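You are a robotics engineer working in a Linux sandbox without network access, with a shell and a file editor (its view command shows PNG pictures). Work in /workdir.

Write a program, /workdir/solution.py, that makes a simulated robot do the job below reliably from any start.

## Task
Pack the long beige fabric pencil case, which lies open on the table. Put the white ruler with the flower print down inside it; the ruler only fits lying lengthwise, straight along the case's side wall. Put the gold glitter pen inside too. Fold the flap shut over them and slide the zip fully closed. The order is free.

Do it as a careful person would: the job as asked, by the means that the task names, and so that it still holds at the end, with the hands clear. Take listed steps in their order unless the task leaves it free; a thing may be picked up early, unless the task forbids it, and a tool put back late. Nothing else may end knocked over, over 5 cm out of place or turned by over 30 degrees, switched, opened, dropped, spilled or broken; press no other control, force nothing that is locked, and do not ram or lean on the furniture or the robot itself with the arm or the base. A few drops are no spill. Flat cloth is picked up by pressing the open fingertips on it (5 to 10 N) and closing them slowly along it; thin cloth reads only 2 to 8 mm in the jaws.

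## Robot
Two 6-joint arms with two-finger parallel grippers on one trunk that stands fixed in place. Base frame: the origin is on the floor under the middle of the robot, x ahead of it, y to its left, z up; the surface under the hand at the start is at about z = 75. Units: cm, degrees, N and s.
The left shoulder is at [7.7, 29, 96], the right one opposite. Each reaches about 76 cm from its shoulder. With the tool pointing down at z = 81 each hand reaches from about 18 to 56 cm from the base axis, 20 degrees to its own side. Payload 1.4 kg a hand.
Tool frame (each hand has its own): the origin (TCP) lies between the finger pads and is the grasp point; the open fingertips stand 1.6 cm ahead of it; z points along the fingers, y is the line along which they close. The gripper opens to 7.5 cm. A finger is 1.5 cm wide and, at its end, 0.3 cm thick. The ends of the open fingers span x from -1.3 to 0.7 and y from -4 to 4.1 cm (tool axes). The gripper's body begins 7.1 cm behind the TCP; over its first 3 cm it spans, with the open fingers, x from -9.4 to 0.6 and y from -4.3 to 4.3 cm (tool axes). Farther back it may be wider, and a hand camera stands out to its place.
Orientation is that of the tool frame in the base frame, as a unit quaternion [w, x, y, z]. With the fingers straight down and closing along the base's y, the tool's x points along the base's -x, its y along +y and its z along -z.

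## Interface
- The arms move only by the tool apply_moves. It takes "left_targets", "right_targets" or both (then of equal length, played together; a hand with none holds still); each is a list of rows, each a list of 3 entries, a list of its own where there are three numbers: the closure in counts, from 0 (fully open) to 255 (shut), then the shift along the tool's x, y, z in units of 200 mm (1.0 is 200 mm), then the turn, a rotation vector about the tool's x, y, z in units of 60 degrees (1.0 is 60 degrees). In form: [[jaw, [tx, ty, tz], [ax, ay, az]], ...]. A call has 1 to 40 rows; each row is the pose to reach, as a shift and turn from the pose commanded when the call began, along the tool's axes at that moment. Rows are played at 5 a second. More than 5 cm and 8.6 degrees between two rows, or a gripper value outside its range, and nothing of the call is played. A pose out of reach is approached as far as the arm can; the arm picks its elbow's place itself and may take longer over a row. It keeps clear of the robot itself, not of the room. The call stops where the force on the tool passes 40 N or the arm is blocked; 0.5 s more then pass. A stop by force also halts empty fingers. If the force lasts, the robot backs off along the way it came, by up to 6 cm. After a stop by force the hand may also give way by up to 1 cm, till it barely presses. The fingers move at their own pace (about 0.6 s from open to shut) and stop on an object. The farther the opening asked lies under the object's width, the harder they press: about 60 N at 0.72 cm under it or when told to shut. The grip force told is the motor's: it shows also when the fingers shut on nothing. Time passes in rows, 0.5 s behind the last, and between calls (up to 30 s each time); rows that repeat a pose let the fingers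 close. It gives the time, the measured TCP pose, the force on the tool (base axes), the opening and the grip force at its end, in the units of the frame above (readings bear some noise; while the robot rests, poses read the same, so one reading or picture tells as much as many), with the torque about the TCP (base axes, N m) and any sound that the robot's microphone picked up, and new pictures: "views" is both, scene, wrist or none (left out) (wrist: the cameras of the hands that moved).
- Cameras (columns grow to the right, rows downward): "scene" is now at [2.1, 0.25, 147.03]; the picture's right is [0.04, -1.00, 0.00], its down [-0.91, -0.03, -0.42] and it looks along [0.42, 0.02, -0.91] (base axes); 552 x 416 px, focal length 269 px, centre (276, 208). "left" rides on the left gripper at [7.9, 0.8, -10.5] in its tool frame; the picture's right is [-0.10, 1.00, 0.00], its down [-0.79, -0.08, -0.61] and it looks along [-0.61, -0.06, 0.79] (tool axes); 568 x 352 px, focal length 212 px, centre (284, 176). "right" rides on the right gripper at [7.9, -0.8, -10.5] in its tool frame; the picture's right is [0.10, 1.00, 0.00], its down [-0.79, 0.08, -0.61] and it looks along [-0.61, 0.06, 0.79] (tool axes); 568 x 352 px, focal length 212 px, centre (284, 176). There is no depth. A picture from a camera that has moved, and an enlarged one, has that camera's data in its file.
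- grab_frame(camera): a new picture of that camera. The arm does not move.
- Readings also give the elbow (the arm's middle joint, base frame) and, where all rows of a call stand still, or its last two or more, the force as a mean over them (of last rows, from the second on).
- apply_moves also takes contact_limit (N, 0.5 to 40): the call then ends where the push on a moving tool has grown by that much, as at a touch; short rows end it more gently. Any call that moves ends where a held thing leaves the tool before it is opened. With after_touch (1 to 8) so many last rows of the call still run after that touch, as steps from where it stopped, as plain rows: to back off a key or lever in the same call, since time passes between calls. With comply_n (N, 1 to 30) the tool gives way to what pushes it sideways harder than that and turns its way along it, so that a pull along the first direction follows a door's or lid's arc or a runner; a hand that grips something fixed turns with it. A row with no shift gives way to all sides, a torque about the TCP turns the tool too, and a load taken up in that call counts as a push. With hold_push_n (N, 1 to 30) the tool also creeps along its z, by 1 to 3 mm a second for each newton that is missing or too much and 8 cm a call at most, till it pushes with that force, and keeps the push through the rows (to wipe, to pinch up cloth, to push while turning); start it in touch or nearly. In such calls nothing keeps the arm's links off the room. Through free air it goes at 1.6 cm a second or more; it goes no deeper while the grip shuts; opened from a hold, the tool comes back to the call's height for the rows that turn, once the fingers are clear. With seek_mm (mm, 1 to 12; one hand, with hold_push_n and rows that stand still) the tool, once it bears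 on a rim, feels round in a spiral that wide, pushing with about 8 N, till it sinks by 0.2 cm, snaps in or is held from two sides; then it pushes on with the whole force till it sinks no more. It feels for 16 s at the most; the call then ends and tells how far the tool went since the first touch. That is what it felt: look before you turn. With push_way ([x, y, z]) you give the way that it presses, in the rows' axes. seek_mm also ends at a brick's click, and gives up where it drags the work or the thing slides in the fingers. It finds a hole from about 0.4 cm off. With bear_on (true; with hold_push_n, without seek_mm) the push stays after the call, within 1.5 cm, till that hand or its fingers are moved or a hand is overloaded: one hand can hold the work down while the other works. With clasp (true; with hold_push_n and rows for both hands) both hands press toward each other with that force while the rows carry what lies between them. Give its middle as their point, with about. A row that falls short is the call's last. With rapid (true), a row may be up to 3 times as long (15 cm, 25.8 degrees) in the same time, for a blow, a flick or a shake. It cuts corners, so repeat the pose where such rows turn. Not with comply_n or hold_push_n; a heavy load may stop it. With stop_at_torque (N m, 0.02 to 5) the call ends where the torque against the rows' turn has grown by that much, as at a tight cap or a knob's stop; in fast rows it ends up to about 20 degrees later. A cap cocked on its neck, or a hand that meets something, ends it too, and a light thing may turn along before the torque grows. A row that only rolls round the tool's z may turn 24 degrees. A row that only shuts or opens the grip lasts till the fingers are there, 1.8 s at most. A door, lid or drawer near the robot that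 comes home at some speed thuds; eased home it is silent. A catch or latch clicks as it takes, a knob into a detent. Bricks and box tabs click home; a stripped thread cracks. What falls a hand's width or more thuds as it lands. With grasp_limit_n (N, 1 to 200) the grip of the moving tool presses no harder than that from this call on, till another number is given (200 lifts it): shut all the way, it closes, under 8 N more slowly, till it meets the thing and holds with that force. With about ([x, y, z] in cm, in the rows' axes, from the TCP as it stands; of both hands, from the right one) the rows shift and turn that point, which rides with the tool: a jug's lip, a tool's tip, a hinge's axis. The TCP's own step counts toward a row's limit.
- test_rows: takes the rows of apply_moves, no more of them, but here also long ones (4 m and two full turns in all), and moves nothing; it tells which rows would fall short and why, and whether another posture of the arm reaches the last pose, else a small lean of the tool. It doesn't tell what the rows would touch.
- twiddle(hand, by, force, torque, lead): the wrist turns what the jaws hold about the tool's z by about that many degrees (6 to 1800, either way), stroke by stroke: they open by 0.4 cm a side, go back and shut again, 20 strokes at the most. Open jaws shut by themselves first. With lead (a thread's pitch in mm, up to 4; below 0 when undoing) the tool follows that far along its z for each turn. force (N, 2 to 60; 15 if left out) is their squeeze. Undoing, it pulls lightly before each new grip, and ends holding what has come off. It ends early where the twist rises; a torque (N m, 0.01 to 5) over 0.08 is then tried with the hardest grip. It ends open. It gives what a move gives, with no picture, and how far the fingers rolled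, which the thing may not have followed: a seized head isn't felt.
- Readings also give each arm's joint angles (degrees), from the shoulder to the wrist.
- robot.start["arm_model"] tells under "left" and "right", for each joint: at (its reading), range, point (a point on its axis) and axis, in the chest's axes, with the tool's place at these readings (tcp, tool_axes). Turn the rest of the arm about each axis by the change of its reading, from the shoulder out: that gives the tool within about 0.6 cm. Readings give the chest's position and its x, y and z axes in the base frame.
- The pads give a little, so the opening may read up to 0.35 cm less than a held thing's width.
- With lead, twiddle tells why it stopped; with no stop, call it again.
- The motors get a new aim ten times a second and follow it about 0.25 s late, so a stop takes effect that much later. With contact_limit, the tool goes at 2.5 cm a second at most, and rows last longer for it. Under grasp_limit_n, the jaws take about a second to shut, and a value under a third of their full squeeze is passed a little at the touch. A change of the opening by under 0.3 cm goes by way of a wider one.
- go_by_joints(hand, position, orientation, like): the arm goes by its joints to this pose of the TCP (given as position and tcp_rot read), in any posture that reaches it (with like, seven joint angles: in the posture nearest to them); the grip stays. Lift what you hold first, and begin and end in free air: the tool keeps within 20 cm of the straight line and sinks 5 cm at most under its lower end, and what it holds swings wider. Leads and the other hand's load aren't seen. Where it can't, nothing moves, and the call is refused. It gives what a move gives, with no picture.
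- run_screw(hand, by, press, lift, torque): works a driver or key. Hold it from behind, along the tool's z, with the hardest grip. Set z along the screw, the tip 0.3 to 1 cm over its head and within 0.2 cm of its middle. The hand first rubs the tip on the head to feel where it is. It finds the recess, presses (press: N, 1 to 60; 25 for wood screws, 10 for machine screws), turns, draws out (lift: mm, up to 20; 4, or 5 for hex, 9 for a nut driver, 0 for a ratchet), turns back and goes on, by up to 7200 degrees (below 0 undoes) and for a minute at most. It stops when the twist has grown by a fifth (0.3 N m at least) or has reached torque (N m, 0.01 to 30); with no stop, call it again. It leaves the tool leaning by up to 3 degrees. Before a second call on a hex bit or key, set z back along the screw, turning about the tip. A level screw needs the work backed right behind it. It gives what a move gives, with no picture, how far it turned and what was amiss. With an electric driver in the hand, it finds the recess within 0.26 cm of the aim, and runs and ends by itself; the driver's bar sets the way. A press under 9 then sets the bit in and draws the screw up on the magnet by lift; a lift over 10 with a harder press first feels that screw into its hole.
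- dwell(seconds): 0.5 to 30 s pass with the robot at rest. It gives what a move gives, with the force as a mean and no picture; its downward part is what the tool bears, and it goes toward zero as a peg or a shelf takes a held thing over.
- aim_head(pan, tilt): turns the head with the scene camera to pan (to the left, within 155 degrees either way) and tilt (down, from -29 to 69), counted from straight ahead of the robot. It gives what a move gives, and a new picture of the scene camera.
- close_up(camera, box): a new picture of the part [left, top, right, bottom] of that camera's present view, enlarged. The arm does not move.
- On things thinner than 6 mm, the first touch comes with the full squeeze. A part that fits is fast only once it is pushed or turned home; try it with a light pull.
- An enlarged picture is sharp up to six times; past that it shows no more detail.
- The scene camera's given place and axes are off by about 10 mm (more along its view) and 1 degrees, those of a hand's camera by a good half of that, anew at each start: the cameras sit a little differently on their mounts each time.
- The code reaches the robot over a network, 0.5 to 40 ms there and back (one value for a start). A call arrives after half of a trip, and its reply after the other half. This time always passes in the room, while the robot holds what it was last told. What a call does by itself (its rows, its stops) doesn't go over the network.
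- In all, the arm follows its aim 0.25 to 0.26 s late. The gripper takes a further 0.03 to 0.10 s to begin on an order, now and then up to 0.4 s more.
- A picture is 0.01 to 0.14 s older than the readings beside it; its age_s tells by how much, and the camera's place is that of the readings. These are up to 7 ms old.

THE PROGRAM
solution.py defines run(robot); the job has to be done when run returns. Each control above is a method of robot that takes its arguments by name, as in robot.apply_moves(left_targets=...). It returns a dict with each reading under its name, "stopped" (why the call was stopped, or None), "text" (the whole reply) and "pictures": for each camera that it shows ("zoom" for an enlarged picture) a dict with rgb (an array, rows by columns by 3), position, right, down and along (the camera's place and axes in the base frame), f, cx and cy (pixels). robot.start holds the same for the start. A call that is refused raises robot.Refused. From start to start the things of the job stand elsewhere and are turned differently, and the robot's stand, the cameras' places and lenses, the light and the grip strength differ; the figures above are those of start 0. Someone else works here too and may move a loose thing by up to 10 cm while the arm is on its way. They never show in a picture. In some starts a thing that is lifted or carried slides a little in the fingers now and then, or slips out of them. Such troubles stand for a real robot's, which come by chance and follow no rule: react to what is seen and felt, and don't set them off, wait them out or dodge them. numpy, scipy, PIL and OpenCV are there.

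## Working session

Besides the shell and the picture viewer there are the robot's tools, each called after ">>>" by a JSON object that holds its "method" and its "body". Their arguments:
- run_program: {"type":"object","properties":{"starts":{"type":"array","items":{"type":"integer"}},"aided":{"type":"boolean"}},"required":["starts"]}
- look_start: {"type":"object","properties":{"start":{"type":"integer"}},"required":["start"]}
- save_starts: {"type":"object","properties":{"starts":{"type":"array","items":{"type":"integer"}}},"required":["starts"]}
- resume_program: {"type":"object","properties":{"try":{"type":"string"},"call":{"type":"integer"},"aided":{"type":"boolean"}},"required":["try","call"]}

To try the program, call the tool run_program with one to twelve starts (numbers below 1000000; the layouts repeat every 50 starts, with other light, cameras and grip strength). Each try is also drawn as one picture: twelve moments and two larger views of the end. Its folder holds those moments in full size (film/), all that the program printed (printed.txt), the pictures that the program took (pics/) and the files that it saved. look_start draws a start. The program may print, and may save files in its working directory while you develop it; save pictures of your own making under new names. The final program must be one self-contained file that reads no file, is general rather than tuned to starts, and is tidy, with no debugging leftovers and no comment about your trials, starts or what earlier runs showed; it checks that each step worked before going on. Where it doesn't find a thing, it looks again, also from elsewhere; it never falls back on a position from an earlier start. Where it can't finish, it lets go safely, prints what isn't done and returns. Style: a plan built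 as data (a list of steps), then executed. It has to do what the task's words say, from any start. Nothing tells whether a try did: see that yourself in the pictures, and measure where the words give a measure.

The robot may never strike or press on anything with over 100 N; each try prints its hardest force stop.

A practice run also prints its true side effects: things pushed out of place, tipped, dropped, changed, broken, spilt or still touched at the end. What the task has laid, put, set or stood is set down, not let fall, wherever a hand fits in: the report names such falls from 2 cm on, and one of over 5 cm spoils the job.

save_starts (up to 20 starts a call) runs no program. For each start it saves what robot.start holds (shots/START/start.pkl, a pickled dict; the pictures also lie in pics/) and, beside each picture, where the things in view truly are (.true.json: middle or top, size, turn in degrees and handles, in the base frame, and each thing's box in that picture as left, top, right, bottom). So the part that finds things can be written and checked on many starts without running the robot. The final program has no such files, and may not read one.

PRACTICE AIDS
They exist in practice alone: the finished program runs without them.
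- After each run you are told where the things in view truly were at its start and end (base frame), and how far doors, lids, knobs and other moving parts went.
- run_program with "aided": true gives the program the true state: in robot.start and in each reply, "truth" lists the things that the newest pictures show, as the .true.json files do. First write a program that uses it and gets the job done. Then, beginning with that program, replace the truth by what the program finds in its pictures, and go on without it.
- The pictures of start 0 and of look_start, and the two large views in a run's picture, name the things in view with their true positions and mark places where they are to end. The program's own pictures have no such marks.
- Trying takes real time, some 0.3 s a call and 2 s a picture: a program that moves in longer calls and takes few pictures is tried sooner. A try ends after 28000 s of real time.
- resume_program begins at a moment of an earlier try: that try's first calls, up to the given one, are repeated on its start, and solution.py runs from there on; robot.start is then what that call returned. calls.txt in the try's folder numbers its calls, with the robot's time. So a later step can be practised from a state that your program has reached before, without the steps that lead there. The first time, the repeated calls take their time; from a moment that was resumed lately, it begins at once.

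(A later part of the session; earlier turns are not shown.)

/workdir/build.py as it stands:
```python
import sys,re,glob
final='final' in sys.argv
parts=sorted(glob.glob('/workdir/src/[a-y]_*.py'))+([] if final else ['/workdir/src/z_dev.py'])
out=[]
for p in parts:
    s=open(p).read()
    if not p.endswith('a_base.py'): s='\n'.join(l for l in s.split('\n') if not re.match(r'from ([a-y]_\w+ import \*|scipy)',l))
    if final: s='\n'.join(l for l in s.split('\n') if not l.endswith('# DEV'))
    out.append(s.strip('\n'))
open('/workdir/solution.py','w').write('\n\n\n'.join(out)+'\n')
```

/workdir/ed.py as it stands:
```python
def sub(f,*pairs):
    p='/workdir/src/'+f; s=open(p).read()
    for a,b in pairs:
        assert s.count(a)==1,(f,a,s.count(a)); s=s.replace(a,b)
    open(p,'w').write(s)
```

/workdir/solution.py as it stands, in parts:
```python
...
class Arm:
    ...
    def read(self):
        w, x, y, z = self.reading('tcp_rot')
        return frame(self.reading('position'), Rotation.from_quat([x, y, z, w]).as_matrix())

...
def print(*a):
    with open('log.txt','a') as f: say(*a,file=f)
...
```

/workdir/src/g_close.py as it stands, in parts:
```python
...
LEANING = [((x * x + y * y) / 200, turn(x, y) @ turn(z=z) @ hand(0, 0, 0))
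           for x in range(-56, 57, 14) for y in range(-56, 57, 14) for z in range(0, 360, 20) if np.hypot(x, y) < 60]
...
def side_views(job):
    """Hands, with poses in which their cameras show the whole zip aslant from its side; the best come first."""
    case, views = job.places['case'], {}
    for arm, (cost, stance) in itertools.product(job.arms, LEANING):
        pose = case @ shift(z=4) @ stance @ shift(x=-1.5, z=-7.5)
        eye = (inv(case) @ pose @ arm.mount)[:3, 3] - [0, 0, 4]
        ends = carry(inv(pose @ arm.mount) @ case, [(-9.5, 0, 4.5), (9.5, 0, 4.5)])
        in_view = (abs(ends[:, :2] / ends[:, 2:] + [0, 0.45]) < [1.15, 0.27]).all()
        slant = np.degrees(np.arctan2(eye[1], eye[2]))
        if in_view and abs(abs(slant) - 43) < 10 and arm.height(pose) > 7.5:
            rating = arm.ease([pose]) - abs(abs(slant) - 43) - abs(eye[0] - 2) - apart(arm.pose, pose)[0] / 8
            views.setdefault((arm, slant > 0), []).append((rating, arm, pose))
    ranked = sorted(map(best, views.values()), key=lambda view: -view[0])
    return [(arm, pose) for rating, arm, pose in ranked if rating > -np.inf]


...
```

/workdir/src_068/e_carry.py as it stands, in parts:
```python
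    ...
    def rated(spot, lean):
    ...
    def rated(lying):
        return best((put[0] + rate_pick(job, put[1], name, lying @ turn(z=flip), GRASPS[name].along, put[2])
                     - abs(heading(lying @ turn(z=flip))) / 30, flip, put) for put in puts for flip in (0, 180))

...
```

```bash
cd /workdir; cat src/e_carry.py src/f_pack.py
```

```text
from d_find import *

# ---------------------------------------- picking up and carrying

CARRY_HEIGHT = 7.0
PITCHES = (-10, 0, 10, 20, 30)
Grasp = collections.namedtuple('Grasp', 'along width force')
GRASPS = {'ruler': Grasp(0.0, 3.0, 18), 'pen': Grasp(-4.5, 1.0, 25)}
LEANS = {'ruler': (0,), 'pen': (0, -26, 26)}  # sideways, to get the fingers down beside the case
BODY_BOX, FLAP_BOX, RING_BOX = np.array([[(-9.2, -2.4, -1.0), (9.2, 2.4, 4.8)], [(-9.2, -4.0, 2.0), (9.2, -2.4, 4.8)],
                                         [(9.2, -1.9, -1.0), (12.8, 2.1, 3.8)]])


def clearance(job, pose, gap):
    """How far a hand in this pose, with its jaws at this gap, stays from the case, its open flap and its ring."""
    local = carry(inv(job.places['case']) @ pose, np.vstack([fingers(gap), Arm.HOUSING]))
    return min(norm(local - np.clip(local, *box), axis=1).min() for box in (BODY_BOX, FLAP_BOX, RING_BOX))


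def clear_of_ring(job, name):
    """The shift along the case that takes the thing out from under the key ring, if it lies there."""
    case, free = job.places['case'], RING_BOX[1, 0] + 1.8
    footprint = np.mgrid[-1:1:17j, -1:1:3j, 0:1].reshape(3, -1).T * CORNERS[name].max(0)
    x, y, z = carry(inv(case) @ job.places[name], footprint).T
    return shift(*case[:3, 0] * (free - x[(x > 8) & (abs(y) < 3) & (z < 1.5)].min(initial=free)))


def room_around(job, name, pose):
    """How far a thing in this pose is from the other things, seen from above."""
    def axis(pose):
        return carry(pose, np.outer(np.linspace(-8, 8, 9), [1, 0, 0]))[:, :2]

    return min(cdist(axis(pose), axis(job.places[other])).min() for other in job.loose if other != name)


def over_thing(along, z, pitch, lean):
    """The hand this high over its grip, in the thing's frame; it leans sideways about the pen's axis."""
    return shift(z=PEN_RADIUS) @ turn(x=lean) @ hand(along, 0, z - PEN_RADIUS, pitch)


def opening(name, lying, lean):
    """How far apart the fingers are as they come down round the thing."""
    return 4.7 if name == 'ruler' else 2.3 if lean or is_propped(lying) else 3.5


def rate_pick(job, arm, name, lying, along, pitch, lean=0):
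    """How well the arm can grip a thing that lies so, or 2 cm farther off, at this point along it."""
    poses = [lying @ over_thing(along - back, z, pitch, lean) for back, z in ((0, 0), (0, -1), (2, 4), (3, 10))]
    outward = poses[0][:3, 3] - arm_root(arm.side)
    ease = min(arm.ease(poses), max(arm.ease([shift(*2 * unit(outward)) @ poses[0]]), -40))
    room, above = (clearance(job, shift(z=z) @ poses[0], opening(name, lying, lean))
                   for z in (0, 1.5 * is_propped(lying)))
    return ease - abs(pitch) / 2 - abs(lean) / 2 - 6 * max(1.5 - room, 0) if above > 0.15 else -np.inf


def pick(job, arm, name, flip, along, pitch, lean=0):
    """Grips the thing across its width with the fingertips on the desk, and lifts it."""
    grasp, propped = GRASPS[name], is_propped(job.places[name])
    look = sight_by_case if propped and name == 'pen' else sight
    job.places[name] = job.places[name] @ turn(z=flip)

    def above(z, back=0):
        return job.places[name] @ over_thing(along - back, z, pitch, lean)

    arm.aim_jaws(7.5)
    arm.travel(above(10, 3))
    look(job, arm, name, 5)
    hover = (3.5, 2) if clearance(job, above(3.5, 2), 7.5) > 1.5 else (6.5, 1)
    print('hover', hover, round(clearance(job, above(3.5, 2), 7.5), 1), round(clearance(job, above(0), opening(name, job.places[name], lean)), 1))  # DEV
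    arm.settle(above(*hover))
    look(job, arm, name, 3)
    require(apart(arm.goal, above(*hover))[0] < 1.5, f'the {name} has moved')
    arm.grip(opening(name, job.places[name], lean))
    arm.settle(above(1.5))
    if look is sight:
        arm.line(above(-0.4), step=0.6, free=False)
        arm.press(0.7, 0.4 if propped else 1.5)
    else:
        arm.line(above(0), step=0.6, free=False)
    arm.grip(0, grasp.force)
    require(abs(arm.gap - grasp.width) < 0.4, f'the fingers missed the {name}')
    arm.load, arm.held, arm.width = name, inv(hand(along, 0, 0, pitch)), arm.gap
    note(job, 'gripped', arm)  # DEV
    low, high = (clear_of_ring(job, name) @ above(z) for z in (1.1, CARRY_HEIGHT))
    print('aside', apart(low, above(1.1))[0].round(1))  # DEV
    arm.follow(between(arm.goal, above(1.1), 0.7, 5) + between(above(1.1), low, 1, 5) + between(low, high, 2, 5))
    note(job, 'lifted', arm)  # DEV
    require(arm.holds, f'the {name} slipped out')


def pick_anyhow(job, name):
    """Picks the thing up wherever it is best gripped; by its very end only as a last resort. Returns the arm."""
    end = CORNERS[name][:, 0].max() - 0.9
    costs = {0: 0, -3: 3, 3: 3, -5.5: 5.5, 5.5: 5.5, -end: 40, end: 40}
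    ways = itertools.product(job.arms, (0, 180), costs, PITCHES, LEANS[name])
    rating, arm, *way = best((rate_pick(job, arm, name, job.places[name] @ turn(z=flip), along, *angles) - costs[along],
                              arm, flip, along, *angles) for arm, flip, along, *angles in ways)
    print('relay', name, rating, arm.side, way)  # DEV
    require(rating > -np.inf, f'the {name} is out of reach')
    pick(job, arm, name, *way)
    return arm


def clutter(job, spot, eye=None):
    """How much the desk's colours stand out at and around a thing in this spot: under it, or behind it for the eye."""
    points = carry(spot, np.mgrid[-10:11, -4:5, 0:1].reshape(3, -1).T)
    if eye is not None:
        points = eye + (points - eye) * (eye[2] - DESK) / np.maximum(eye[2] - points[:, 2:], 0.1)
    colours = sample(job.scenes[-1].soft, job.scenes[-1].project(carry(inv(job.scene_error), points)))
    return abs(colours - np.median(colours, 0)).max(1)


def brink(job, pose):
    """The cost of holding or laying a thing so near to the desk's edge that it could fall off."""
    return 4 * max(job.edge + 10 - pose[0, 3], 0)


def set_down(job, arm, rate=lambda spot: 0):
    """Lays what the hand holds on a bare part of the desk."""
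    name = arm.load
    require(arm.holds, f'the {name} slipped out')

    def rated(spot, lean):
        pose = spot @ turn(x=lean) @ inv(arm.held)
        pose = shift(z=-arm.height(pose)) @ pose
        ease = arm.ease([pose, shift(z=CARRY_HEIGHT) @ pose])
        if ease < 0 or clearance(job, pose, arm.gap) < 1:
            return -np.inf, spot, pose
        cost = brink(job, spot) + clutter(job, spot).max() / 3 + apart(pose, arm.pose)[0] / 4
        return ease + rate(spot) - cost, spot, pose

    lean = min((0, 65, -65), key=lambda lean: (turn(x=lean) @ inv(arm.held))[2, 2])
    spots = [shift(x, y, DESK) @ turn(z=z)
             for x in range(34, 51, 4) for y in range(-28, 29, 4) for z in range(0, 360, 30)]
    rating, spot, pose = best(rated(spot, lean) for spot in spots if room_around(job, name, spot) > 9)
    print('set down', name, round(rating) if rating > -1e9 else rating, spot[:2, 3], round(heading(spot)), lean)  # DEV
    require(rating > -np.inf, f'there is no place to lay the {name}')
    arm.travel(shift(z=CARRY_HEIGHT) @ pose)
    arm.line(shift(z=0.5) @ pose)
    arm.press(0.4, 2.5)
    arm.load, job.places[name] = None, spot
    arm.grip(arm.gap + 1.5)
    arm.line(shift(z=CARRY_HEIGHT + 2) @ pose)
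    arm.park()


def choose_way(job, name, puts):
    """The best of the puts (rating, arm, pitch, ...), with the end to pick the thing by.

    Where the thing rests on the case, or none goes well with the way it lies, it is first laid where one does.
    """
    def rated(lying):
        return best((put[0] + rate_pick(job, put[1], name, lying @ turn(z=flip), GRASPS[name].along, put[2])
                     - abs(heading(lying @ turn(z=flip))) / 30, flip, put) for put in puts for flip in (0, 180))

    puts = [put for put in puts if put[0] > -np.inf]
    require(puts, 'the case is out of reach')
    if is_propped(job.places[name]) or rated(job.places[name])[0] < -15:
        set_down(job, pick_anyhow(job, name), lambda spot: rated(spot)[0])
    rating, flip, put = rated(job.places[name])
    print(name, 'plan', round(rating), flip, put[1].side, put[2:])  # DEV
    return flip, *put[1:]


def on_edge(giver):
    """From the ruler's frame to one whose z runs across its face toward the hand that takes it from the giver."""
    return shift(z=0.1) @ turn(x=90 * SIDES[giver.side])


def face_grip(pitch):
    """The grip on the faces of the ruler on edge, just under its upper edge."""
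    return hand(-4, 0, 0.35, pitch)


def meeting_place(job, giver, gives, taker, takes):
    """Where both hands, gripping so, can hold the ruler: near where it lies, and over the bare desk."""
    def rated(pose):
        near = norm(pose[:2, 3] - job.places['ruler'][:2, 3]) / 3 + 3 * max(9 - room_around(job, 'ruler', pose), 0)
        grips = [(giver, [pose @ gives, pose @ gives @ shift(x=1, z=-9)]),
                 (taker, [pose @ takes, pose @ takes @ shift(z=-8)])]
        if min(carry(poses[0], arm.HOUSING)[:, 2].min() for arm, poses in grips) < DESK + 6.5:
            return -np.inf, pose
        behind = clutter(job, pose, (grips[0][1][1] @ giver.mount)[:3, 3]).mean()
        return min(arm.ease(poses) for arm, poses in grips) - near - brink(job, pose) - behind / 4, pose

    rating, pose = best(rated(shift(x, y, DESK + z) @ turn(z=yaw) @ turn(y=-tilt) @ turn(x=-roll * SIDES[giver.side]))
                        for z in (8.5, 12) for x in (37, 40, 43, 47) for y in range(-30, 31, 6)
                        for yaw in (0, -20, 20) for tilt in (0, -15, 15) for roll in (45, 33, 57))
    print('meeting', rating, pose[:3, 3], rotation_vector(pose).round(), 'room', room_around(job, 'ruler', pose))  # DEV
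    require(rating > -np.inf, 'the hands can not meet')
    return pose


def pinch_faces(arm, grip):
    """Shuts the fingers on the ruler's faces in this pose, or a little deeper if they barely get hold of it."""
    arm.settle(grip @ shift(z=-2.5), 0.3)
    for deeper in (0, 1.0):
        arm.settle(grip @ shift(z=deeper), step=1.0)
        arm.grip(0.9)
        with contextlib.suppress(Trouble):
            arm.grip(0, 25)
        if arm.gap > 0.3:
            arm.grip(0)
        print('faces', deeper, arm.gap)  # DEV
        if deeper or arm.gap > 0.075:
            break
        arm.grip(2.5)
    require(0.05 < arm.gap < 0.3, 'the second hand missed the ruler')


def take_ruler(job, giver, flip, pitch, taker_pitch):
    """Picks the ruler up by its edges and passes it to the other hand, which grips its faces."""
    taker, takes = job.other(giver), on_edge(giver) @ face_grip(taker_pitch)
    meeting = meeting_place(job, giver, hand(0, 0, 0, pitch), taker, takes)
    waiting, sign = meeting @ takes @ shift(z=-8), SIDES[taker.side]
    waiting[1, 3] = sign * max(sign * waiting[1, 3], sign * job.places['ruler'][1, 3] + 24, sign * meeting[1, 3] + 18)
    taker.aim_jaws(2.5)
    if taker.ease([waiting]) > 0:
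        taker.travel(waiting)
    pick(job, giver, 'ruler', flip, 0, pitch)
    giver.travel(meeting @ inv(giver.held))
    _, ruler = sight_in_hand(giver, giver, [1, 0.03, 0.2, 0.3, 4, 0.3])
    giver.held = inv(giver.pose) @ ruler
    taker.travel(ruler @ takes @ shift(z=-8))
    require(giver.holds, 'the ruler slipped out')
    note(job, 'met', giver)  # DEV
    pinch_faces(taker, giver.pose @ giver.held @ takes)
    taker.load, taker.held, taker.width = 'ruler', inv(takes), taker.gap
    giver.load = None
    giver.grip(6)
    note(job, 'taken', taker)  # DEV
    giver.aim_jaws(7.5)
    giver.line(giver.goal @ shift(z=-4), giver.goal @ shift(x=1, z=-9))
    view, ruler = sight_in_hand(taker, giver, [1, 0.6, 0.3, 1, 1, 4])
    taker.held = inv(find_tool(view, frame((ruler @ takes)[:3, 3], taker.pose[:3, :3]))) @ ruler
    print('  finger', (taker.held @ takes)[:3, 3], 'by joints', (inv(taker.pose) @ ruler @ takes)[:3, 3])  # DEV
    giver.park()
    return taker
from e_carry import *


# ---------------------------------------- packing

# Leans for going into the opening, each with its cost.
RULER_ROLLS = ((-18, 0), (-10, 2), (-28, 5), (10, 2))
PEN_ROLLS = ((-20, 0), (-10, 3), (-28, 3), (0, 7), (10, 12))


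def slot(case, roll, flip):
    """The middle of the case's opening, leaning by the roll."""
    return case @ shift(0, -0.97, 3.5) @ turn(x=-roll) @ turn(z=flip)


def ruler_path(case, roll, flip):
    """Poses of the ruler on edge: one end dips in and slides home, the other follows, and it goes down."""
    floor = -3.05 / np.cos(np.radians(roll))
    corners = ((-7.2, 5.0, 10), (-7.2, 1.5, 10), (-7.2, -0.9, 10), (-8.45, -0.9, 10), (-8.5, -0.9, 0), (-8.3, floor, 0))
    return [slot(case, roll, flip) @ shift(x, 0, z) @ turn(y=-tilt) @ shift(8.2, 0, 1.55) for x, z, tilt in corners]


def pen_path(case, roll, flip):
    """Poses of the pen, gripped near its high end: the low end dips in, slides home and goes down to the floor."""
    corners = ((-5.0, 7.5), (-5.0, 3.8), (-5.0, 1.3), (-3.4, 1.0), (-3.4, -0.1))
    return [slot(case, roll, flip) @ shift(x, 0, z) @ turn(y=11) @ shift(4.5, 0, -PEN_RADIUS) for x, z in corners]


def put_in(job, arm, path, gaps, lean):
    """Brings the load along the path into the case and sets the jaws to the gaps; they come out along the lean."""
    name = arm.load
    arm.travel(path()[0])
    sight(job, arm, 'case')
    high, over, *way, down = path()
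    arm.settle(over, 0.2)
    note(job, 'over', arm)  # DEV
    for poses in (way, [down]):
        require(arm.holds, f'the {name} slipped out')
        arm.line(*poses, step=0.7, free=False)
        note(job, 'in', arm)  # DEV
        require(arm.miss()[2] < 0.7, f'the {name} does not go in')
    for gap in gaps:
        arm.grip(gap)
    require(abs(arm.gap - arm.width) > 0.12, f'the {name} stays between the fingers')
    arm.load = None
    job.loose.remove(name)
    out = slot(job.places['case'], lean, 0)[:3, 2]
    arm.line(shift(*3 * out) @ arm.goal, step=0.6, free=False)
    arm.line(high)
    note(job, 'let go', arm, name)  # DEV
    arm.park()


def pack_ruler(job):
    """Puts the ruler into the case on its edge, leaning so that it lies down on its print where the arms allow."""
    def puts(giver):
        for (roll, cost), flip, pitch in itertools.product(RULER_ROLLS, (0, 180), (15, 5, 25, 35)):
            poses = [pose @ face_grip(pitch) for pose in ruler_path(job.places['case'], roll, flip)]
            print_up = SIDES[giver.side] * np.cos(np.radians(flip)) * roll < 0
            yield job.other(giver).ease(poses) - cost - abs(pitch - 15) / 3 - 30 * print_up, roll, flip, pitch

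    def path():
        return [pose @ inv(taker.held @ on_edge(giver)) for pose in ruler_path(job.places['case'], roll, flip)]

    if 'ruler' not in job.loose:
        return
    chosen = {giver: best(puts(giver)) for giver in job.arms}
    ways = [(rating, giver, pitch, *put) for giver, (rating, *put) in chosen.items() for pitch in PITCHES]
    end, giver, pitch, roll, flip, taker_pitch = choose_way(job, 'ruler', ways)
    taker = take_ruler(job, giver, end, pitch, taker_pitch)
    put_in(job, taker, path, [0.65], np.sign(roll) * max(abs(roll), 23))


def pack_pen(job):
    """Lowers the pen into the case, one end first."""
    def puts(arm, pitch):
        for (roll, cost), flip in itertools.product(PEN_ROLLS, (0, 180)):
            poses = [pose @ hand(along, 0, 0, pitch) for pose in pen_path(job.places['case'], roll, flip)]
            yield arm.ease(poses) - cost, arm, pitch, roll, flip

    def path():
        return [pose @ inv(arm.held) for pose in pen_path(job.places['case'], roll, flip)]

    if 'pen' not in job.loose:
        return
    along = GRASPS['pen'].along
    ways = [best(puts(arm, pitch)) for arm in job.arms for pitch in PITCHES]
    end, arm, pitch, roll, flip = choose_way(job, 'pen', ways)
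    pick(job, arm, 'pen', end, along, pitch)
    put_in(job, arm, path, [1.5, 0.35], roll)
```

```bash
cd /workdir; python build.py final; wc -l solution.py; awk 'length>120{print FILENAME": "FNR": "length}' solution.py; grep -n -i -E "DEV|truth|pickle|open\(|imwrite|note\(" solution.py; grep -n "print(" solution.py; cat > tidy.py <<'E'
import ast,re,collections
s=open('solution.py').read(); t=ast.parse(s)
words=collections.Counter(re.findall(r'[A-Za-z_]\w*',re.sub(r'""".*?"""|#.*?$','',s,flags=re.S|re.M)))
names=set()
for n in ast.walk(t):
    if isinstance(n,(ast.FunctionDef,ast.ClassDef)): names.add(n.name)
    elif isinstance(n,ast.Name) and isinstance(n.ctx,ast.Store): names.add(n.id)
    elif isinstance(n,ast.Attribute) and isinstance(n.ctx,ast.Store): names.add(n.attr)
    elif isinstance(n,ast.alias): names.add(n.asname or n.name)
print('used once:',sorted(n for n in names if words[n]<2))
for f in ast.walk(t):
    if isinstance(f,ast.FunctionDef):
        st={n.id for n in ast.walk(f) if isinstance(n,ast.Name) and isinstance(n.ctx,ast.Store)}|{a.arg for a in f.args.args}
        ld={n.id for n in ast.walk(f) if isinstance(n,ast.Name) and isinstance(n.ctx,ast.Load)}
        u=st-ld-{'_','self'}
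        if u: print(f.name,u)
import builtins
defined=names|{a.arg for f in ast.walk(t) if isinstance(f,(ast.FunctionDef,ast.Lambda)) for a in f.args.args+f.args.kwonlyargs+[x for x in (f.args.vararg,f.args.kwarg) if x]}|set(dir(builtins))|{h.name for h in ast.walk(t) if isinstance(h,ast.ExceptHandler)}
print('undefined:',{n.id for n in ast.walk(t) if isinstance(n,ast.Name)}-defined)
E
python tidy.py; python -c "import solution"; cp solution.py final_069.py
```

```text
1584 solution.py
866:        print(f'The {name} fell at the opening of the case and is not on the desk: it is taken to be inside.')
1573:            print(f'Trying to {task}: {trouble}')
1582:            print('Not done:', '; '.join(task for task, *_ in PLAN[index:-1]))
1584:    print('The ruler and the pen are in the case, and its zip is closed.')
used once: ['run']
choose_way {'rating'}
side_views {'cost'}
undefined: set()
```

```bash
cd /workdir; python - <<'E'
from ed import sub
sub('e_carry.py',("""    rating, flip, put = rated(job.places[name])
    print(name, 'plan', round(rating), flip,""","""    _, flip, put = rated(job.places[name])
    print(name, 'plan', round(_), flip,"""))
sub('g_close.py',("for arm, (cost, stance) in itertools.product(job.arms, LEANING):","for arm, (_, stance) in itertools.product(job.arms, LEANING):"))
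E
python build.py final; python tidy.py; cp solution.py final_069.py; rm -rf src_069; cp -r src src_069; sed -n 1,30p solution.py
```

```text
used once: ['run']
undefined: set()
"""Packs the ruler and the pen into the pencil case, folds its flap shut and closes its zip.

Poses are 4 x 4 matrices in the base frame; units are cm, degrees and N. A thing's frame has its origin on the desk
under its middle, and its x along its length. The zip closes toward the case's +x, and the flap is on its -y side.
"""
import collections
import contextlib
import itertools

import cv2
import numpy as np
from scipy.ndimage import gaussian_filter
from scipy.optimize import least_squares
from scipy.spatial.distance import cdist
from scipy.spatial.transform import Rotation

DESK = 75.0
TIP = 1.6  # from the TCP to the fingertips
inv, norm = np.linalg.inv, np.linalg.norm


# ---------------------------------------- poses and the arms' geometry

def shift(x=0.0, y=0.0, z=0.0):
    pose = np.eye(4)
    pose[:3, 3] = x, y, z
    return pose


def turn(x=0.0, y=0.0, z=0.0):
```

>>> {"method": "run_program", "body": {"starts": [1626,1642,1636,1641,1608,1609,1629,1632,1611,1620,1600,1601]}}

```text
start 1626: the program ran to its end; ended at 464 s after 334 calls; force stops 0; side effects: none; picture: runs/069_start1626/film.png
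truly, at the start (base frame, cm): floral ruler middle [37.0, 25.2, 75.1], turned 102.0 degrees; pencil case top [51.8, 12.0, 75.3], turned -99.0 degrees; glitter pen middle [32.7, -5.1, 75.6], turned -76.0 degrees; pencil case flap middle [48.7, 12.5, 78.9], turned to 110.0 degrees (shut 0.0, open 110.0); pen button middle [30.9, 2.0, 75.5], slid to -0.0 (shut 0.0, open 0.4); key ring middle [49.7, 1.1, 76.9], turned to -0.2 degrees (shut -5.0, open 110.0); pencil case middle [51.8, 12.0, 77.0], turned -99.0 degrees; zebra bookmark middle [63.3, -12.2, 76.5], turned -90.0 degrees; rubber stamp middle [60.0, 49.0, 78.9], turned -90.0 degrees; bird bookmark middle [65.2, -6.6, 76.5], turned -90.0 degrees
truly, at the end (base frame, cm): pencil case top [51.5, 11.2, 75.3], turned -100.0 degrees; pencil case flap middle [50.3, 11.4, 78.7], turned to -0.0 degrees (shut 0.0, open 110.0); pencil case zip middle [50.0, 2.9, 79.5], slid to 0.0 (shut 0.0, open 16.0); rubber stamp middle [60.0, 49.0, 78.9], turned -90.0 degrees
truly, parts that move: pencil case flap turns from 0 (shut) to 110 (open) degrees: 110 at the start, -0 to 110 on the way, -0 at the end; pen button slides from 0 (shut) to 4 (open) mm: -0 at the start, -0 to -0 on the way, -0 at the end; key ring turns from -5 (shut) to 110 (open) degrees: -0.2 at the start, -4.1 to -0.2 on the way, -4.1 at the end; pencil case zip slides from 0 (shut) to 160 (open) mm: 160 at the start, -0 to 160 on the way, 0 at the end; letter scale tare button slides from 0 (shut) to 2 (open) mm: -0 at the start, -0 to -0 on the way, -0 at the end; stapler arm turns from 0 (shut) to 9 (open) degrees: -0 at the start, -0 to -0 on the way, -0 at the end
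Trying to put the ruler into the case: the ruler does not go in
Trying to put the pen into the case: the pen is not where it was
Trying to put the pen into the case: the left arm stopped short: stopped in row 7 (left hand): the held thing left the tool; the commanded pose is now the measured one
The ruler and the pen are in the case, and its zip is closed.

start 1642: the program ran to its end; ended at 357 s after 212 calls; force stops 0; side effects: none; picture: runs/069_start1642/film.png
truly, at the start (base frame, cm): floral ruler middle [44.4, 11.4, 75.1], turned -39.0 degrees; pencil case top [34.8, -6.0, 75.3], turned 161.0 degrees; glitter pen middle [43.1, -20.4, 75.6], turned 158.0 degrees; pencil case flap middle [35.8, -3.0, 78.9], turned to 110.0 degrees (shut 0.0, open 110.0); pencil case middle [34.8, -6.0, 77.0], turned 161.0 degrees; key ring middle [24.4, -2.1, 76.9], turned to -0.2 degrees (shut -5.0, open 110.0); rubber stamp middle [55.0, 44.0, 78.9], turned -90.0 degrees; zebra bookmark middle [58.3, -17.2, 76.5], turned -90.0 degrees; stapler arm middle [55.5, 58.8, 79.1], turned to -0.0 degrees (shut 0.0, open 9.0); bird bookmark middle [60.2, -11.6, 76.5], turned -90.0 degrees; stapler middle [55.5, 59.0, 76.6], turned -84.0 degrees; wrapped craft mat middle [58.1, -28.9, 75.1], turned -91.0 degrees; wrapped notebook middle [62.4, -15.1, 75.8], turned -90.0 degrees; letter scale tare button middle [62.9, 42.5, 76.9], slid to -0.0 (shut 0.0, open 0.2); pencil middle [64.2, -23.4, 75.4], turned -180.0 degrees; bear sticky note pack middle [57.6, -38.0, 75.2], turned -90.0 degrees
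truly, at the end (base frame, cm): pencil case top [34.1, -5.9, 75.3], turned 161.0 degrees; pencil case flap middle [34.5, -4.8, 78.7], turned to -0.0 degrees (shut 0.0, open 110.0); pencil case zip middle [26.1, -3.3, 79.5], slid to 0.0 (shut 0.0, open 16.0); rubber stamp middle [55.0, 44.0, 78.9], turned -90.0 degrees; stapler arm middle [55.5, 58.8, 79.1], turned to -0.0 degrees (shut 0.0, open 9.0); stapler middle [55.5, 59.0, 76.6], turned -84.0 degrees; clear sticky note pack middle [56.7, -58.0, 75.2], turned -90.0 degrees
truly, parts that move: pencil case flap turns from 0 (shut) to 110 (open) degrees: 110 at the start, -0 to 110 on the way, -0 at the end; key ring turns from -5 (shut) to 110 (open) degrees: -0.2 at the start, -4.3 to -0.2 on the way, -4.3 at the end; stapler arm turns from 0 (shut) to 9 (open) degrees: -0 at the start, -0 to -0 on the way, -0 at the end; letter scale tare button slides from 0 (shut) to 2 (open) mm: -0 at the start, -0 to -0 on the way, -0 at the end; pencil case zip slides from 0 (shut) to 160 (open) mm: 160 at the start, -0 to 160 on the way, 0 at the end; pen button slides from 0 (shut) to 4 (open) mm: -0 at the start, -0 to -0 on the way, -0 at the end
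The ruler and the pen are in the case, and its zip is closed.

start 1636: the program ran to its end; ended at 382 s after 218 calls; force stops 0; side effects: none; picture: runs/069_start1636/film.png
truly, at the start (base frame, cm): floral ruler middle [41.9, 24.0, 75.1], turned -30.0 degrees; pencil case top [51.7, 3.9, 75.3], turned 177.0 degrees; glitter pen middle [44.9, -9.1, 75.6], turned 109.0 degrees; pencil case flap middle [51.9, 7.1, 78.9], turned to 110.0 degrees (shut 0.0, open 110.0); key ring middle [40.6, 4.9, 76.9], turned to -0.2 degrees (shut -5.0, open 110.0); pencil case middle [51.7, 3.9, 77.0], turned 177.0 degrees; zebra bookmark middle [68.3, -17.1, 76.5], turned -90.0 degrees
truly, at the end (base frame, cm): pencil case top [51.3, 3.8, 75.3], turned 175.0 degrees; pencil case flap middle [51.4, 5.0, 78.7], turned to -0.0 degrees (shut 0.0, open 110.0); pencil case zip middle [42.9, 4.4, 79.5], slid to 0.0 (shut 0.0, open 16.0)
truly, parts that move: pencil case flap turns from 0 (shut) to 110 (open) degrees: 110 at the start, -0 to 110 on the way, -0 at the end; key ring turns from -5 (shut) to 110 (open) degrees: -0.2 at the start, -3.5 to -0.2 on the way, -3.5 at the end; pencil case zip slides from 0 (shut) to 160 (open) mm: 160 at the start, -0 to 160 on the way, 0 at the end; pen button slides from 0 (shut) to 4 (open) mm: -0 at the start, -0 to -0 on the way, -0 at the end; letter scale tare button slides from 0 (shut) to 2 (open) mm: -0 at the start, -0 to -0 on the way, -0 at the end; stapler arm turns from 0 (shut) to 9 (open) degrees: -0 at the start, -0 to -0 on the way, -0 at the end
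Trying to put the pen into the case: the left arm stopped short: stopped in row 8 (left hand): the held thing left the tool; the commanded pose is now the measured one
The ruler and the pen are in the case, and its zip is closed.

start 1641: the program ran to its end; ended at 367 s after 229 calls; force stops 0; side effects: none; picture: runs/069_start1641/film.png
truly, at the start (base frame, cm): floral ruler middle [37.5, 15.3, 75.1], turned -34.0 degrees; pencil case top [55.0, 5.0, 75.3], turned -90.0 degrees; glitter pen middle [45.6, -11.4, 75.6], turned 25.0 degrees; pencil case flap middle [51.8, 5.0, 78.9], turned to 110.0 degrees (shut 0.0, open 110.0); key ring middle [54.6, -6.1, 76.9], turned to -0.2 degrees (shut -5.0, open 110.0); pencil case middle [55.0, 5.0, 77.0], turned -90.0 degrees; zebra bookmark middle [68.3, -12.2, 76.5], turned -90.0 degrees; wrapped craft mat middle [68.1, -23.9, 75.1], turned -91.0 degrees; bird bookmark middle [70.2, -6.6, 76.5], turned -90.0 degrees
truly, at the end (base frame, cm): pencil case top [55.1, 4.7, 75.3], turned -88.0 degrees; pencil case flap middle [53.9, 4.6, 78.7], turned to -0.0 degrees (shut 0.0, open 110.0); pencil case zip middle [55.5, -3.8, 79.5], slid to 0.0 (shut 0.0, open 16.0)
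truly, parts that move: pencil case flap turns from 0 (shut) to 110 (open) degrees: 110 at the start, -0 to 110 on the way, -0 at the end; key ring turns from -5 (shut) to 110 (open) degrees: -0.2 at the start, -3.3 to -0.2 on the way, -3.3 at the end; pencil case zip slides from 0 (shut) to 160 (open) mm: 160 at the start, -0 to 160 on the way, 0 at the end; pen button slides from 0 (shut) to 4 (open) mm: -0 at the start, -0 to -0 on the way, -0 at the end; letter scale tare button slides from 0 (shut) to 2 (open) mm: -0 at the start, -0 to -0 on the way, -0 at the end; stapler arm turns from 0 (shut) to 9 (open) degrees: -0 at the start, -0 to -0 on the way, -0 at the end
Trying to put the pen into the case: the right arm stopped short: stopped in row 7 (right hand): the held thing left the tool; the commanded pose is now the measured one
The ruler and the pen are in the case, and its zip is closed.

start 1608: the program ran to its end; ended at 329 s after 189 calls; force stops 0; side effects: none; picture: runs/069_start1608/film.png
truly, at the start (base frame, cm): floral ruler middle [47.4, 17.9, 75.1], turned -98.0 degrees; pencil case top [33.4, -10.2, 75.3], turned -98.0 degrees; glitter pen middle [32.3, -27.9, 75.6], turned -99.0 degrees; pencil case flap middle [30.2, -9.8, 78.9], turned to 110.0 degrees (shut 0.0, open 110.0); pencil case zip middle [34.5, -2.7, 79.5], slid to 16.0 (shut 0.0, open 16.0); key ring middle [31.5, -21.1, 76.9], turned to -0.2 degrees (shut -5.0, open 110.0); pencil case middle [33.4, -10.2, 77.0], turned -98.0 degrees; zebra bookmark middle [58.3, -22.2, 76.5], turned -90.0 degrees; wrapped craft mat middle [58.1, -33.9, 75.1], turned -91.0 degrees; bird bookmark middle [60.2, -16.6, 76.5], turned -90.0 degrees; wrapped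 notebook middle [62.4, -20.1, 75.8], turned -90.0 degrees; bear sticky note pack middle [57.6, -43.0, 75.2], turned -90.0 degrees; pencil middle [64.2, -28.4, 75.4], turned -180.0 degrees; glue tape roller middle [64.8, -33.3, 75.7], turned -90.0 degrees; heart corner bookmark middle [68.1, -23.6, 76.6], turned -90.0 degrees; tape dispenser middle [66.0, 6.5, 78.6], turned -4.0 degrees
truly, at the end (base frame, cm): pencil case top [33.0, -10.4, 75.3], turned -98.0 degrees; pencil case flap middle [31.8, -10.2, 78.7], turned to -0.0 degrees (shut 0.0, open 110.0); pencil case zip middle [31.8, -18.8, 79.5], slid to 0.0 (shut 0.0, open 16.0); key ring middle [31.0, -21.3, 76.8], turned to -2.9 degrees (shut -5.0, open 110.0); stapler arm middle [55.5, 53.8, 79.1], turned to -0.0 degrees (shut 0.0, open 9.0); rubber stamp middle [55.0, 39.0, 78.9], turned -90.0 degrees; stapler middle [55.5, 54.0, 76.6], turned -84.0 degrees; rose badge blank middle [56.0, 67.5, 75.3], turned -90.0 degrees; bear sticky note pack middle [57.6, -43.0, 75.2], turned -90.0 degrees; clear sticky note pack middle [56.7, -63.0, 75.2], turned -90.0 degrees
truly, parts that move: pencil case flap turns from 0 (shut) to 110 (open) degrees: 110 at the start, -0 to 110 on the way, -0 at the end; pencil case zip slides from 0 (shut) to 160 (open) mm: 160 at the start, -0 to 160 on the way, 0 at the end; key ring turns from -5 (shut) to 110 (open) degrees: -0.2 at the start, -2.9 to 0.2 on the way, -2.9 at the end; stapler arm turns from 0 (shut) to 9 (open) degrees: -0 at the start, -0 to -0 on the way, -0 at the end; pen button slides from 0 (shut) to 4 (open) mm: -0 at the start, -0 to -0 on the way, -0 at the end; letter scale tare button slides from 0 (shut) to 2 (open) mm: -0 at the start,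 -0 to -0 on the way, -0 at the end
The ruler and the pen are in the case, and its zip is closed.

start 1609: the program ran to its end; ended at 436 s after 274 calls; force stops 0; side effects: none; picture: runs/069_start1609/film.png
truly, at the start (base frame, cm): floral ruler middle [43.4, -2.9, 75.1], turned -7.0 degrees; pencil case top [50.1, 3.3, 75.3], turned 83.0 degrees; glitter pen middle [37.2, -30.9, 75.6], turned 96.0 degrees; pencil case flap middle [53.3, 2.9, 78.9], turned to 110.0 degrees (shut 0.0, open 110.0); pencil case middle [50.1, 3.3, 77.0], turned 83.0 degrees; key ring middle [51.8, 14.3, 76.9], turned to -0.2 degrees (shut -5.0, open 110.0); zebra bookmark middle [63.3, -22.2, 76.5], turned -90.0 degrees; bird bookmark middle [65.2, -16.6, 76.5], turned -90.0 degrees; wrapped notebook middle [67.4, -20.1, 75.8], turned -90.0 degrees
truly, at the end (base frame, cm): pencil case top [50.2, 3.6, 75.3], turned 82.0 degrees; pencil case flap middle [51.4, 3.4, 78.7], turned to 0.7 degrees (shut 0.0, open 110.0); pencil case zip middle [51.3, 11.9, 79.5], slid to 0.0 (shut 0.0, open 16.0); stapler arm middle [60.5, 53.8, 79.1], turned to -0.0 degrees (shut 0.0, open 9.0)
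truly, parts that move: pencil case flap turns from 0 (shut) to 110 (open) degrees: 110 at the start, -0 to 110 on the way, 0.7 at the end; key ring turns from -5 (shut) to 110 (open) degrees: -0.2 at the start, -4.9 to -0.2 on the way, -4.9 at the end; stapler arm turns from 0 (shut) to 9 (open) degrees: -0 at the start, -0 to -0 on the way, -0 at the end; pencil case zip slides from 0 (shut) to 160 (open) mm: 160 at the start, -0 to 160 on the way, 0 at the end; pen button slides from 0 (shut) to 4 (open) mm: -0 at the start, -0 to -0 on the way, -0 at the end; letter scale tare button slides from 0 (shut) to 2 (open) mm: -0 at the start, -0 to -0 on the way, -0 at the end
Trying to put the ruler into the case: the right arm stopped short: stopped in row 8 (right hand): the held thing left the tool; the commanded pose is now the measured one
Trying to put the ruler into the case: the ruler does not go in
The ruler and the pen are in the case, and its zip is closed.

start 1629: the program ran to its end; ended at 313 s after 180 calls; force stops 0; side effects: none; picture: runs/069_start1629/film.png
truly, at the start (base frame, cm): floral ruler middle [44.0, 31.3, 75.1], turned -55.0 degrees; pencil case top [41.9, 11.4, 75.3], turned 85.0 degrees; glitter pen middle [51.5, -7.4, 75.6], turned 172.0 degrees; pencil case flap middle [45.1, 11.1, 78.9], turned to 110.0 degrees (shut 0.0, open 110.0); key ring middle [43.3, 22.4, 76.9], turned to -0.2 degrees (shut -5.0, open 110.0); pencil case middle [41.9, 11.4, 77.0], turned 85.0 degrees
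truly, at the end (base frame, cm): pencil case top [42.1, 11.5, 75.3], turned 85.0 degrees; pencil case flap middle [43.3, 11.4, 78.7], turned to 1.6 degrees (shut 0.0, open 110.0); pencil case zip middle [42.8, 19.9, 79.5], slid to 0.0 (shut 0.0, open 16.0); key ring middle [43.4, 22.4, 76.8], turned to -3.5 degrees (shut -5.0, open 110.0)
truly, parts that move: pencil case flap turns from 0 (shut) to 110 (open) degrees: 110 at the start, -0 to 110 on the way, 1.6 at the end; key ring turns from -5 (shut) to 110 (open) degrees: -0.2 at the start, -3.5 to -0.2 on the way, -3.5 at the end; pencil case zip slides from 0 (shut) to 160 (open) mm: 160 at the start, -0 to 160 on the way, 0 at the end; pen button slides from 0 (shut) to 4 (open) mm: -0 at the start, -0 to -0 on the way, -0 at the end; letter scale tare button slides from 0 (shut) to 2 (open) mm: -0 at the start, -0 to -0 on the way, -0 at the end; stapler arm turns from 0 (shut) to 9 (open) degrees: -0 at the start, -0 to -0 on the way, -0 at the end
The ruler and the pen are in the case, and its zip is closed.

start 1632: the program ran to its end; ended at 356 s after 207 calls; force stops 0; side effects: none; picture: runs/069_start1632/film.png
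truly, at the start (base frame, cm): floral ruler middle [42.5, 20.0, 75.1], turned -4.0 degrees; pencil case top [51.3, 2.4, 75.3], turned 81.0 degrees; glitter pen middle [32.7, -14.7, 75.6], turned -149.0 degrees; pencil case flap middle [54.4, 1.9, 78.9], turned to 110.0 degrees (shut 0.0, open 110.0); pencil case middle [51.3, 2.4, 77.0], turned 81.0 degrees; zebra bookmark middle [63.3, -22.2, 76.5], turned -90.0 degrees; bird bookmark middle [65.2, -16.6, 76.5], turned -90.0 degrees; key ring middle [53.4, 13.3, 76.9], turned to -0.2 degrees (shut -5.0, open 110.0); stapler arm middle [60.5, 53.8, 79.1], turned to -0.0 degrees (shut 0.0, open 9.0); rubber stamp middle [60.0, 39.0, 78.9], turned -90.0 degrees; wrapped notebook middle [67.4, -20.1, 75.8], turned -90.0 degrees; stapler middle [60.5, 54.0, 76.6], turned -84.0 degrees; wrapped craft mat middle [63.1, -33.9, 75.1], turned -91.0 degrees
truly, at the end (base frame, cm): pencil case top [51.4, 2.2, 75.3], turned 79.0 degrees; pencil case flap middle [52.6, 2.0, 78.7], turned to -0.0 degrees (shut 0.0, open 110.0); pencil case zip middle [52.9, 10.5, 79.5], slid to 0.0 (shut 0.0, open 16.0); stapler arm middle [60.5, 53.8, 79.1], turned to -0.0 degrees (shut 0.0, open 9.0); rubber stamp middle [60.0, 39.0, 78.9], turned -90.0 degrees; stapler middle [60.5, 54.0, 76.6], turned -84.0 degrees
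truly, parts that move: pencil case flap turns from 0 (shut) to 110 (open) degrees: 110 at the start, -0 to 110 on the way, -0 at the end; key ring turns from -5 (shut) to 110 (open) degrees: -0.2 at the start, -4.2 to -0.2 on the way, -4.2 at the end; stapler arm turns from 0 (shut) to 9 (open) degrees: -0 at the start, -0 to -0 on the way, -0 at the end; pencil case zip slides from 0 (shut) to 160 (open) mm: 160 at the start, -0 to 160 on the way, 0 at the end; pen button slides from 0 (shut) to 4 (open) mm: -0 at the start, -0 to -0 on the way, -0 at the end; letter scale tare button slides from 0 (shut) to 2 (open) mm: -0 at the start, -0 to -0 on the way, -0 at the end
The ruler and the pen are in the case, and its zip is closed.

start 1611: the program ran to its end; ended at 404 s after 242 calls; force stops 0; side effects: none; picture: runs/069_start1611/film.png
truly, at the start (base frame, cm): floral ruler middle [46.4, 5.0, 75.1], turned -56.0 degrees; pencil case top [50.7, -12.4, 75.3], turned 174.0 degrees; glitter pen middle [39.3, -27.2, 75.6], turned -152.0 degrees; pencil case flap middle [51.0, -9.2, 78.9], turned to 110.0 degrees (shut 0.0, open 110.0); key ring middle [39.7, -10.9, 76.9], turned to -0.2 degrees (shut -5.0, open 110.0); pencil case middle [50.7, -12.4, 77.0], turned 174.0 degrees; rubber stamp middle [65.0, 39.0, 78.9], turned -90.0 degrees; stapler arm middle [65.5, 53.8, 79.1], turned to -0.0 degrees (shut 0.0, open 9.0); stapler middle [65.5, 54.0, 76.6], turned -84.0 degrees; zebra bookmark middle [68.3, -22.2, 76.5], turned -90.0 degrees
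truly, at the end (base frame, cm): pencil case top [50.6, -11.5, 75.3], turned 180.0 degrees; pencil case flap middle [50.6, -10.2, 78.7], turned to -0.0 degrees (shut 0.0, open 110.0); pencil case zip middle [42.2, -11.5, 79.5], slid to 0.0 (shut 0.0, open 16.0)
truly, parts that move: pencil case flap turns from 0 (shut) to 110 (open) degrees: 110 at the start, -0 to 110 on the way, -0 at the end; key ring turns from -5 (shut) to 110 (open) degrees: -0.2 at the start, -4.5 to -0.2 on the way, -4.5 at the end; stapler arm turns from 0 (shut) to 9 (open) degrees: -0 at the start, -0 to -0 on the way, -0 at the end; pencil case zip slides from 0 (shut) to 160 (open) mm: 160 at the start, -0 to 160 on the way, 0 at the end; pen button slides from 0 (shut) to 4 (open) mm: -0 at the start, -0 to -0 on the way, -0 at the end
Trying to close the zip: the left arm stopped short: out of reach
The ruler and the pen are in the case, and its zip is closed.

start 1620: the program ran to its end; ended at 372 s after 218 calls; force stops 0; side effects: none; picture: runs/069_start1620/film.png
truly, at the start (base frame, cm): floral ruler middle [48.3, 28.2, 75.1], turned 105.0 degrees; pencil case top [47.6, 15.6, 75.3], turned 125.0 degrees; glitter pen middle [42.3, -17.8, 75.6], turned -12.0 degrees; pencil case flap middle [50.2, 17.4, 78.9], turned to 110.0 degrees (shut 0.0, open 110.0); key ring middle [41.5, 24.8, 76.9], turned to -0.2 degrees (shut -5.0, open 110.0); pencil case middle [47.6, 15.6, 77.0], turned 125.0 degrees; rubber stamp middle [60.0, 49.0, 78.9], turned -90.0 degrees; zebra bookmark middle [63.3, -12.2, 76.5], turned -90.0 degrees; bird bookmark middle [65.2, -6.6, 76.5], turned -90.0 degrees
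truly, at the end (base frame, cm): pencil case top [47.1, 15.7, 75.3], turned 127.0 degrees; pencil case flap middle [48.1, 16.5, 78.7], turned to -0.0 degrees (shut 0.0, open 110.0); pencil case zip middle [42.0, 22.5, 79.5], slid to 0.0 (shut 0.0, open 16.0); key ring middle [40.7, 24.9, 76.9], turned to 1.8 degrees (shut -5.0, open 110.0); rubber stamp middle [60.0, 49.0, 78.9], turned -90.0 degrees; stapler arm middle [60.5, 63.8, 79.1], turned to -0.0 degrees (shut 0.0, open 9.0)
truly, parts that move: pencil case flap turns from 0 (shut) to 110 (open) degrees: 110 at the start, -0 to 110 on the way, -0 at the end; key ring turns from -5 (shut) to 110 (open) degrees: -0.2 at the start, -0.2 to 5.8 on the way, 1.8 at the end; pencil case zip slides from 0 (shut) to 160 (open) mm: 160 at the start, -0 to 160 on the way, 0 at the end; pen button slides from 0 (shut) to 4 (open) mm: -0 at the start, -0 to -0 on the way, -0 at the end; stapler arm turns from 0 (shut) to 9 (open) degrees: -0 at the start, -0 to -0 on the way, -0 at the end; letter scale tare button slides from 0 (shut) to 2 (open) mm: -0 at the start, -0 to -0 on the way, -0 at the end
The ruler and the pen are in the case, and its zip is closed.

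start 1600: the program ran to its end; ended at 331 s after 187 calls; force stops 0; side effects: none; picture: runs/069_start1600/film.png
truly, at the start (base frame, cm): floral ruler middle [36.7, 27.3, 75.1], turned -14.0 degrees; pencil case top [33.3, 1.5, 75.3], turned -76.0 degrees; glitter pen middle [46.1, -27.7, 75.6], turned 6.0 degrees; pencil case flap middle [30.2, 0.7, 78.9], turned to 110.0 degrees (shut 0.0, open 110.0); pencil case zip middle [31.5, 8.9, 79.5], slid to 16.0 (shut 0.0, open 16.0); key ring middle [35.6, -9.4, 76.9], turned to -0.2 degrees (shut -5.0, open 110.0); pencil case middle [33.3, 1.5, 77.0], turned -76.0 degrees; zebra bookmark middle [58.3, -17.2, 76.5], turned -90.0 degrees; bird bookmark middle [60.2, -11.6, 76.5], turned -90.0 degrees; wrapped notebook middle [62.4, -15.1, 75.8], turned -90.0 degrees; wrapped craft mat middle [58.1, -28.9, 75.1], turned -91.0 degrees; tape dispenser middle [66.0, 11.5, 78.6], turned -4.0 degrees; pencil middle [64.2, -23.4, 75.4], turned -180.0 degrees; rubber stamp middle [55.0, 44.0, 78.9], turned -90.0 degrees; bear sticky note pack middle [57.6, -38.0, 75.2], turned -90.0 degrees
truly, at the end (base frame, cm): pencil case top [33.4, 1.3, 75.3], turned -75.0 degrees; pencil case flap middle [32.2, 1.0, 78.7], turned to -0.0 degrees (shut 0.0, open 110.0); pencil case zip middle [35.6, -6.8, 79.5], slid to 0.0 (shut 0.0, open 16.0); rubber stamp middle [55.0, 44.0, 78.9], turned -90.0 degrees; stapler arm middle [55.5, 58.8, 79.1], turned to -0.0 degrees (shut 0.0, open 9.0); stapler middle [55.5, 59.0, 76.6], turned -84.0 degrees; clear sticky note pack middle [56.7, -58.0, 75.2], turned -90.0 degrees; bear sticky note pack middle [57.6, -38.0, 75.2], turned -90.0 degrees;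 cat index tab pack middle [59.6, -45.7, 75.2], turned -89.0 degrees
truly, parts that move: pencil case flap turns from 0 (shut) to 110 (open) degrees: 110 at the start, -0 to 110 on the way, -0 at the end; pencil case zip slides from 0 (shut) to 160 (open) mm: 160 at the start, -0 to 160 on the way, 0 at the end; key ring turns from -5 (shut) to 110 (open) degrees: -0.2 at the start, -3.4 to -0.2 on the way, -3.4 at the end; stapler arm turns from 0 (shut) to 9 (open) degrees: -0 at the start, -0 to -0 on the way, -0 at the end; pen button slides from 0 (shut) to 4 (open) mm: -0 at the start, -0 to -0 on the way, -0 at the end; top pedestal drawer slides from 0 (shut) to 455 (open) mm: 0 at the start, 0 to 0 on the way, 0 at the end; letter scale tare button slides from 0 (shut) to 2 (open) mm: -0 at the start, -0 to -0 on the way, -0 at the end
The ruler and the pen are in the case, and its zip is closed.

start 1601: the program ran to its end; ended at 327 s after 189 calls; force stops 0; side effects: none; picture: runs/069_start1601/film.png
truly, at the start (base frame, cm): floral ruler middle [39.2, 15.5, 75.1], turned -91.0 degrees; pencil case top [43.9, -3.5, 75.3], turned -10.0 degrees; glitter pen middle [39.3, -12.3, 75.6], turned 175.0 degrees; pencil case flap middle [43.4, -6.6, 78.9], turned to 110.0 degrees (shut 0.0, open 110.0); pencil case zip middle [36.5, -2.2, 79.5], slid to 16.0 (shut 0.0, open 16.0); pencil case middle [43.9, -3.5, 77.0], turned -10.0 degrees; zebra bookmark middle [63.3, -22.2, 76.5], turned -90.0 degrees; bird bookmark middle [65.2, -16.6, 76.5], turned -90.0 degrees; tape dispenser middle [71.0, 6.5, 78.6], turned -4.0 degrees; wrapped notebook middle [67.4, -20.1, 75.8], turned -90.0 degrees; wrapped craft mat middle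 [63.1, -33.9, 75.1], turned -91.0 degrees
truly, at the end (base frame, cm): pencil case top [44.0, -4.1, 75.3], turned -11.0 degrees; pencil case flap middle [43.8, -5.3, 78.7], turned to -0.0 degrees (shut 0.0, open 110.0); pencil case zip middle [52.3, -5.6, 79.5], slid to 0.0 (shut 0.0, open 16.0); stapler arm middle [60.5, 53.8, 79.1], turned to -0.0 degrees (shut 0.0, open 9.0)
truly, parts that move: pencil case flap turns from 0 (shut) to 110 (open) degrees: 110 at the start, -0 to 110 on the way, -0 at the end; pencil case zip slides from 0 (shut) to 160 (open) mm: 160 at the start, -0 to 160 on the way, 0 at the end; stapler arm turns from 0 (shut) to 9 (open) degrees: -0 at the start, -0 to -0 on the way, -0 at the end; key ring turns from -5 (shut) to 110 (open) degrees: -0.2 at the start, -3 to -0.2 on the way, -3 at the end; pen button slides from 0 (shut) to 4 (open) mm: -0 at the start, -0 to -0 on the way, -0 at the end; letter scale tare button slides from 0 (shut) to 2 (open) mm: -0 at the start, -0 to -0 on the way, -0 at the end
The ruler and the pen are in the case, and its zip is closed.
```

```bash
cd /workdir; cat inside.py; python inside.py runs/069_*
```

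```text
import sys,glob,json,cv2,numpy as np,os
# contact sheet of all hand pictures of a try
d=sys.argv[1]; fs=sorted(f for f in glob.glob(d+'/pics/*.png') if ('left' in f or 'right' in f) and not '/000_' in f)
print([os.path.basename(f)[:-4] for f in fs][10:])
['043_left', '046_left', '056_left', '069_left', '073_right', '086_right', '092_right', '103_right', '115_left', '130_left', '142_left', '145_left', '150_right', '159_left', '179_left', '182_left', '192_right', '213_left']
```

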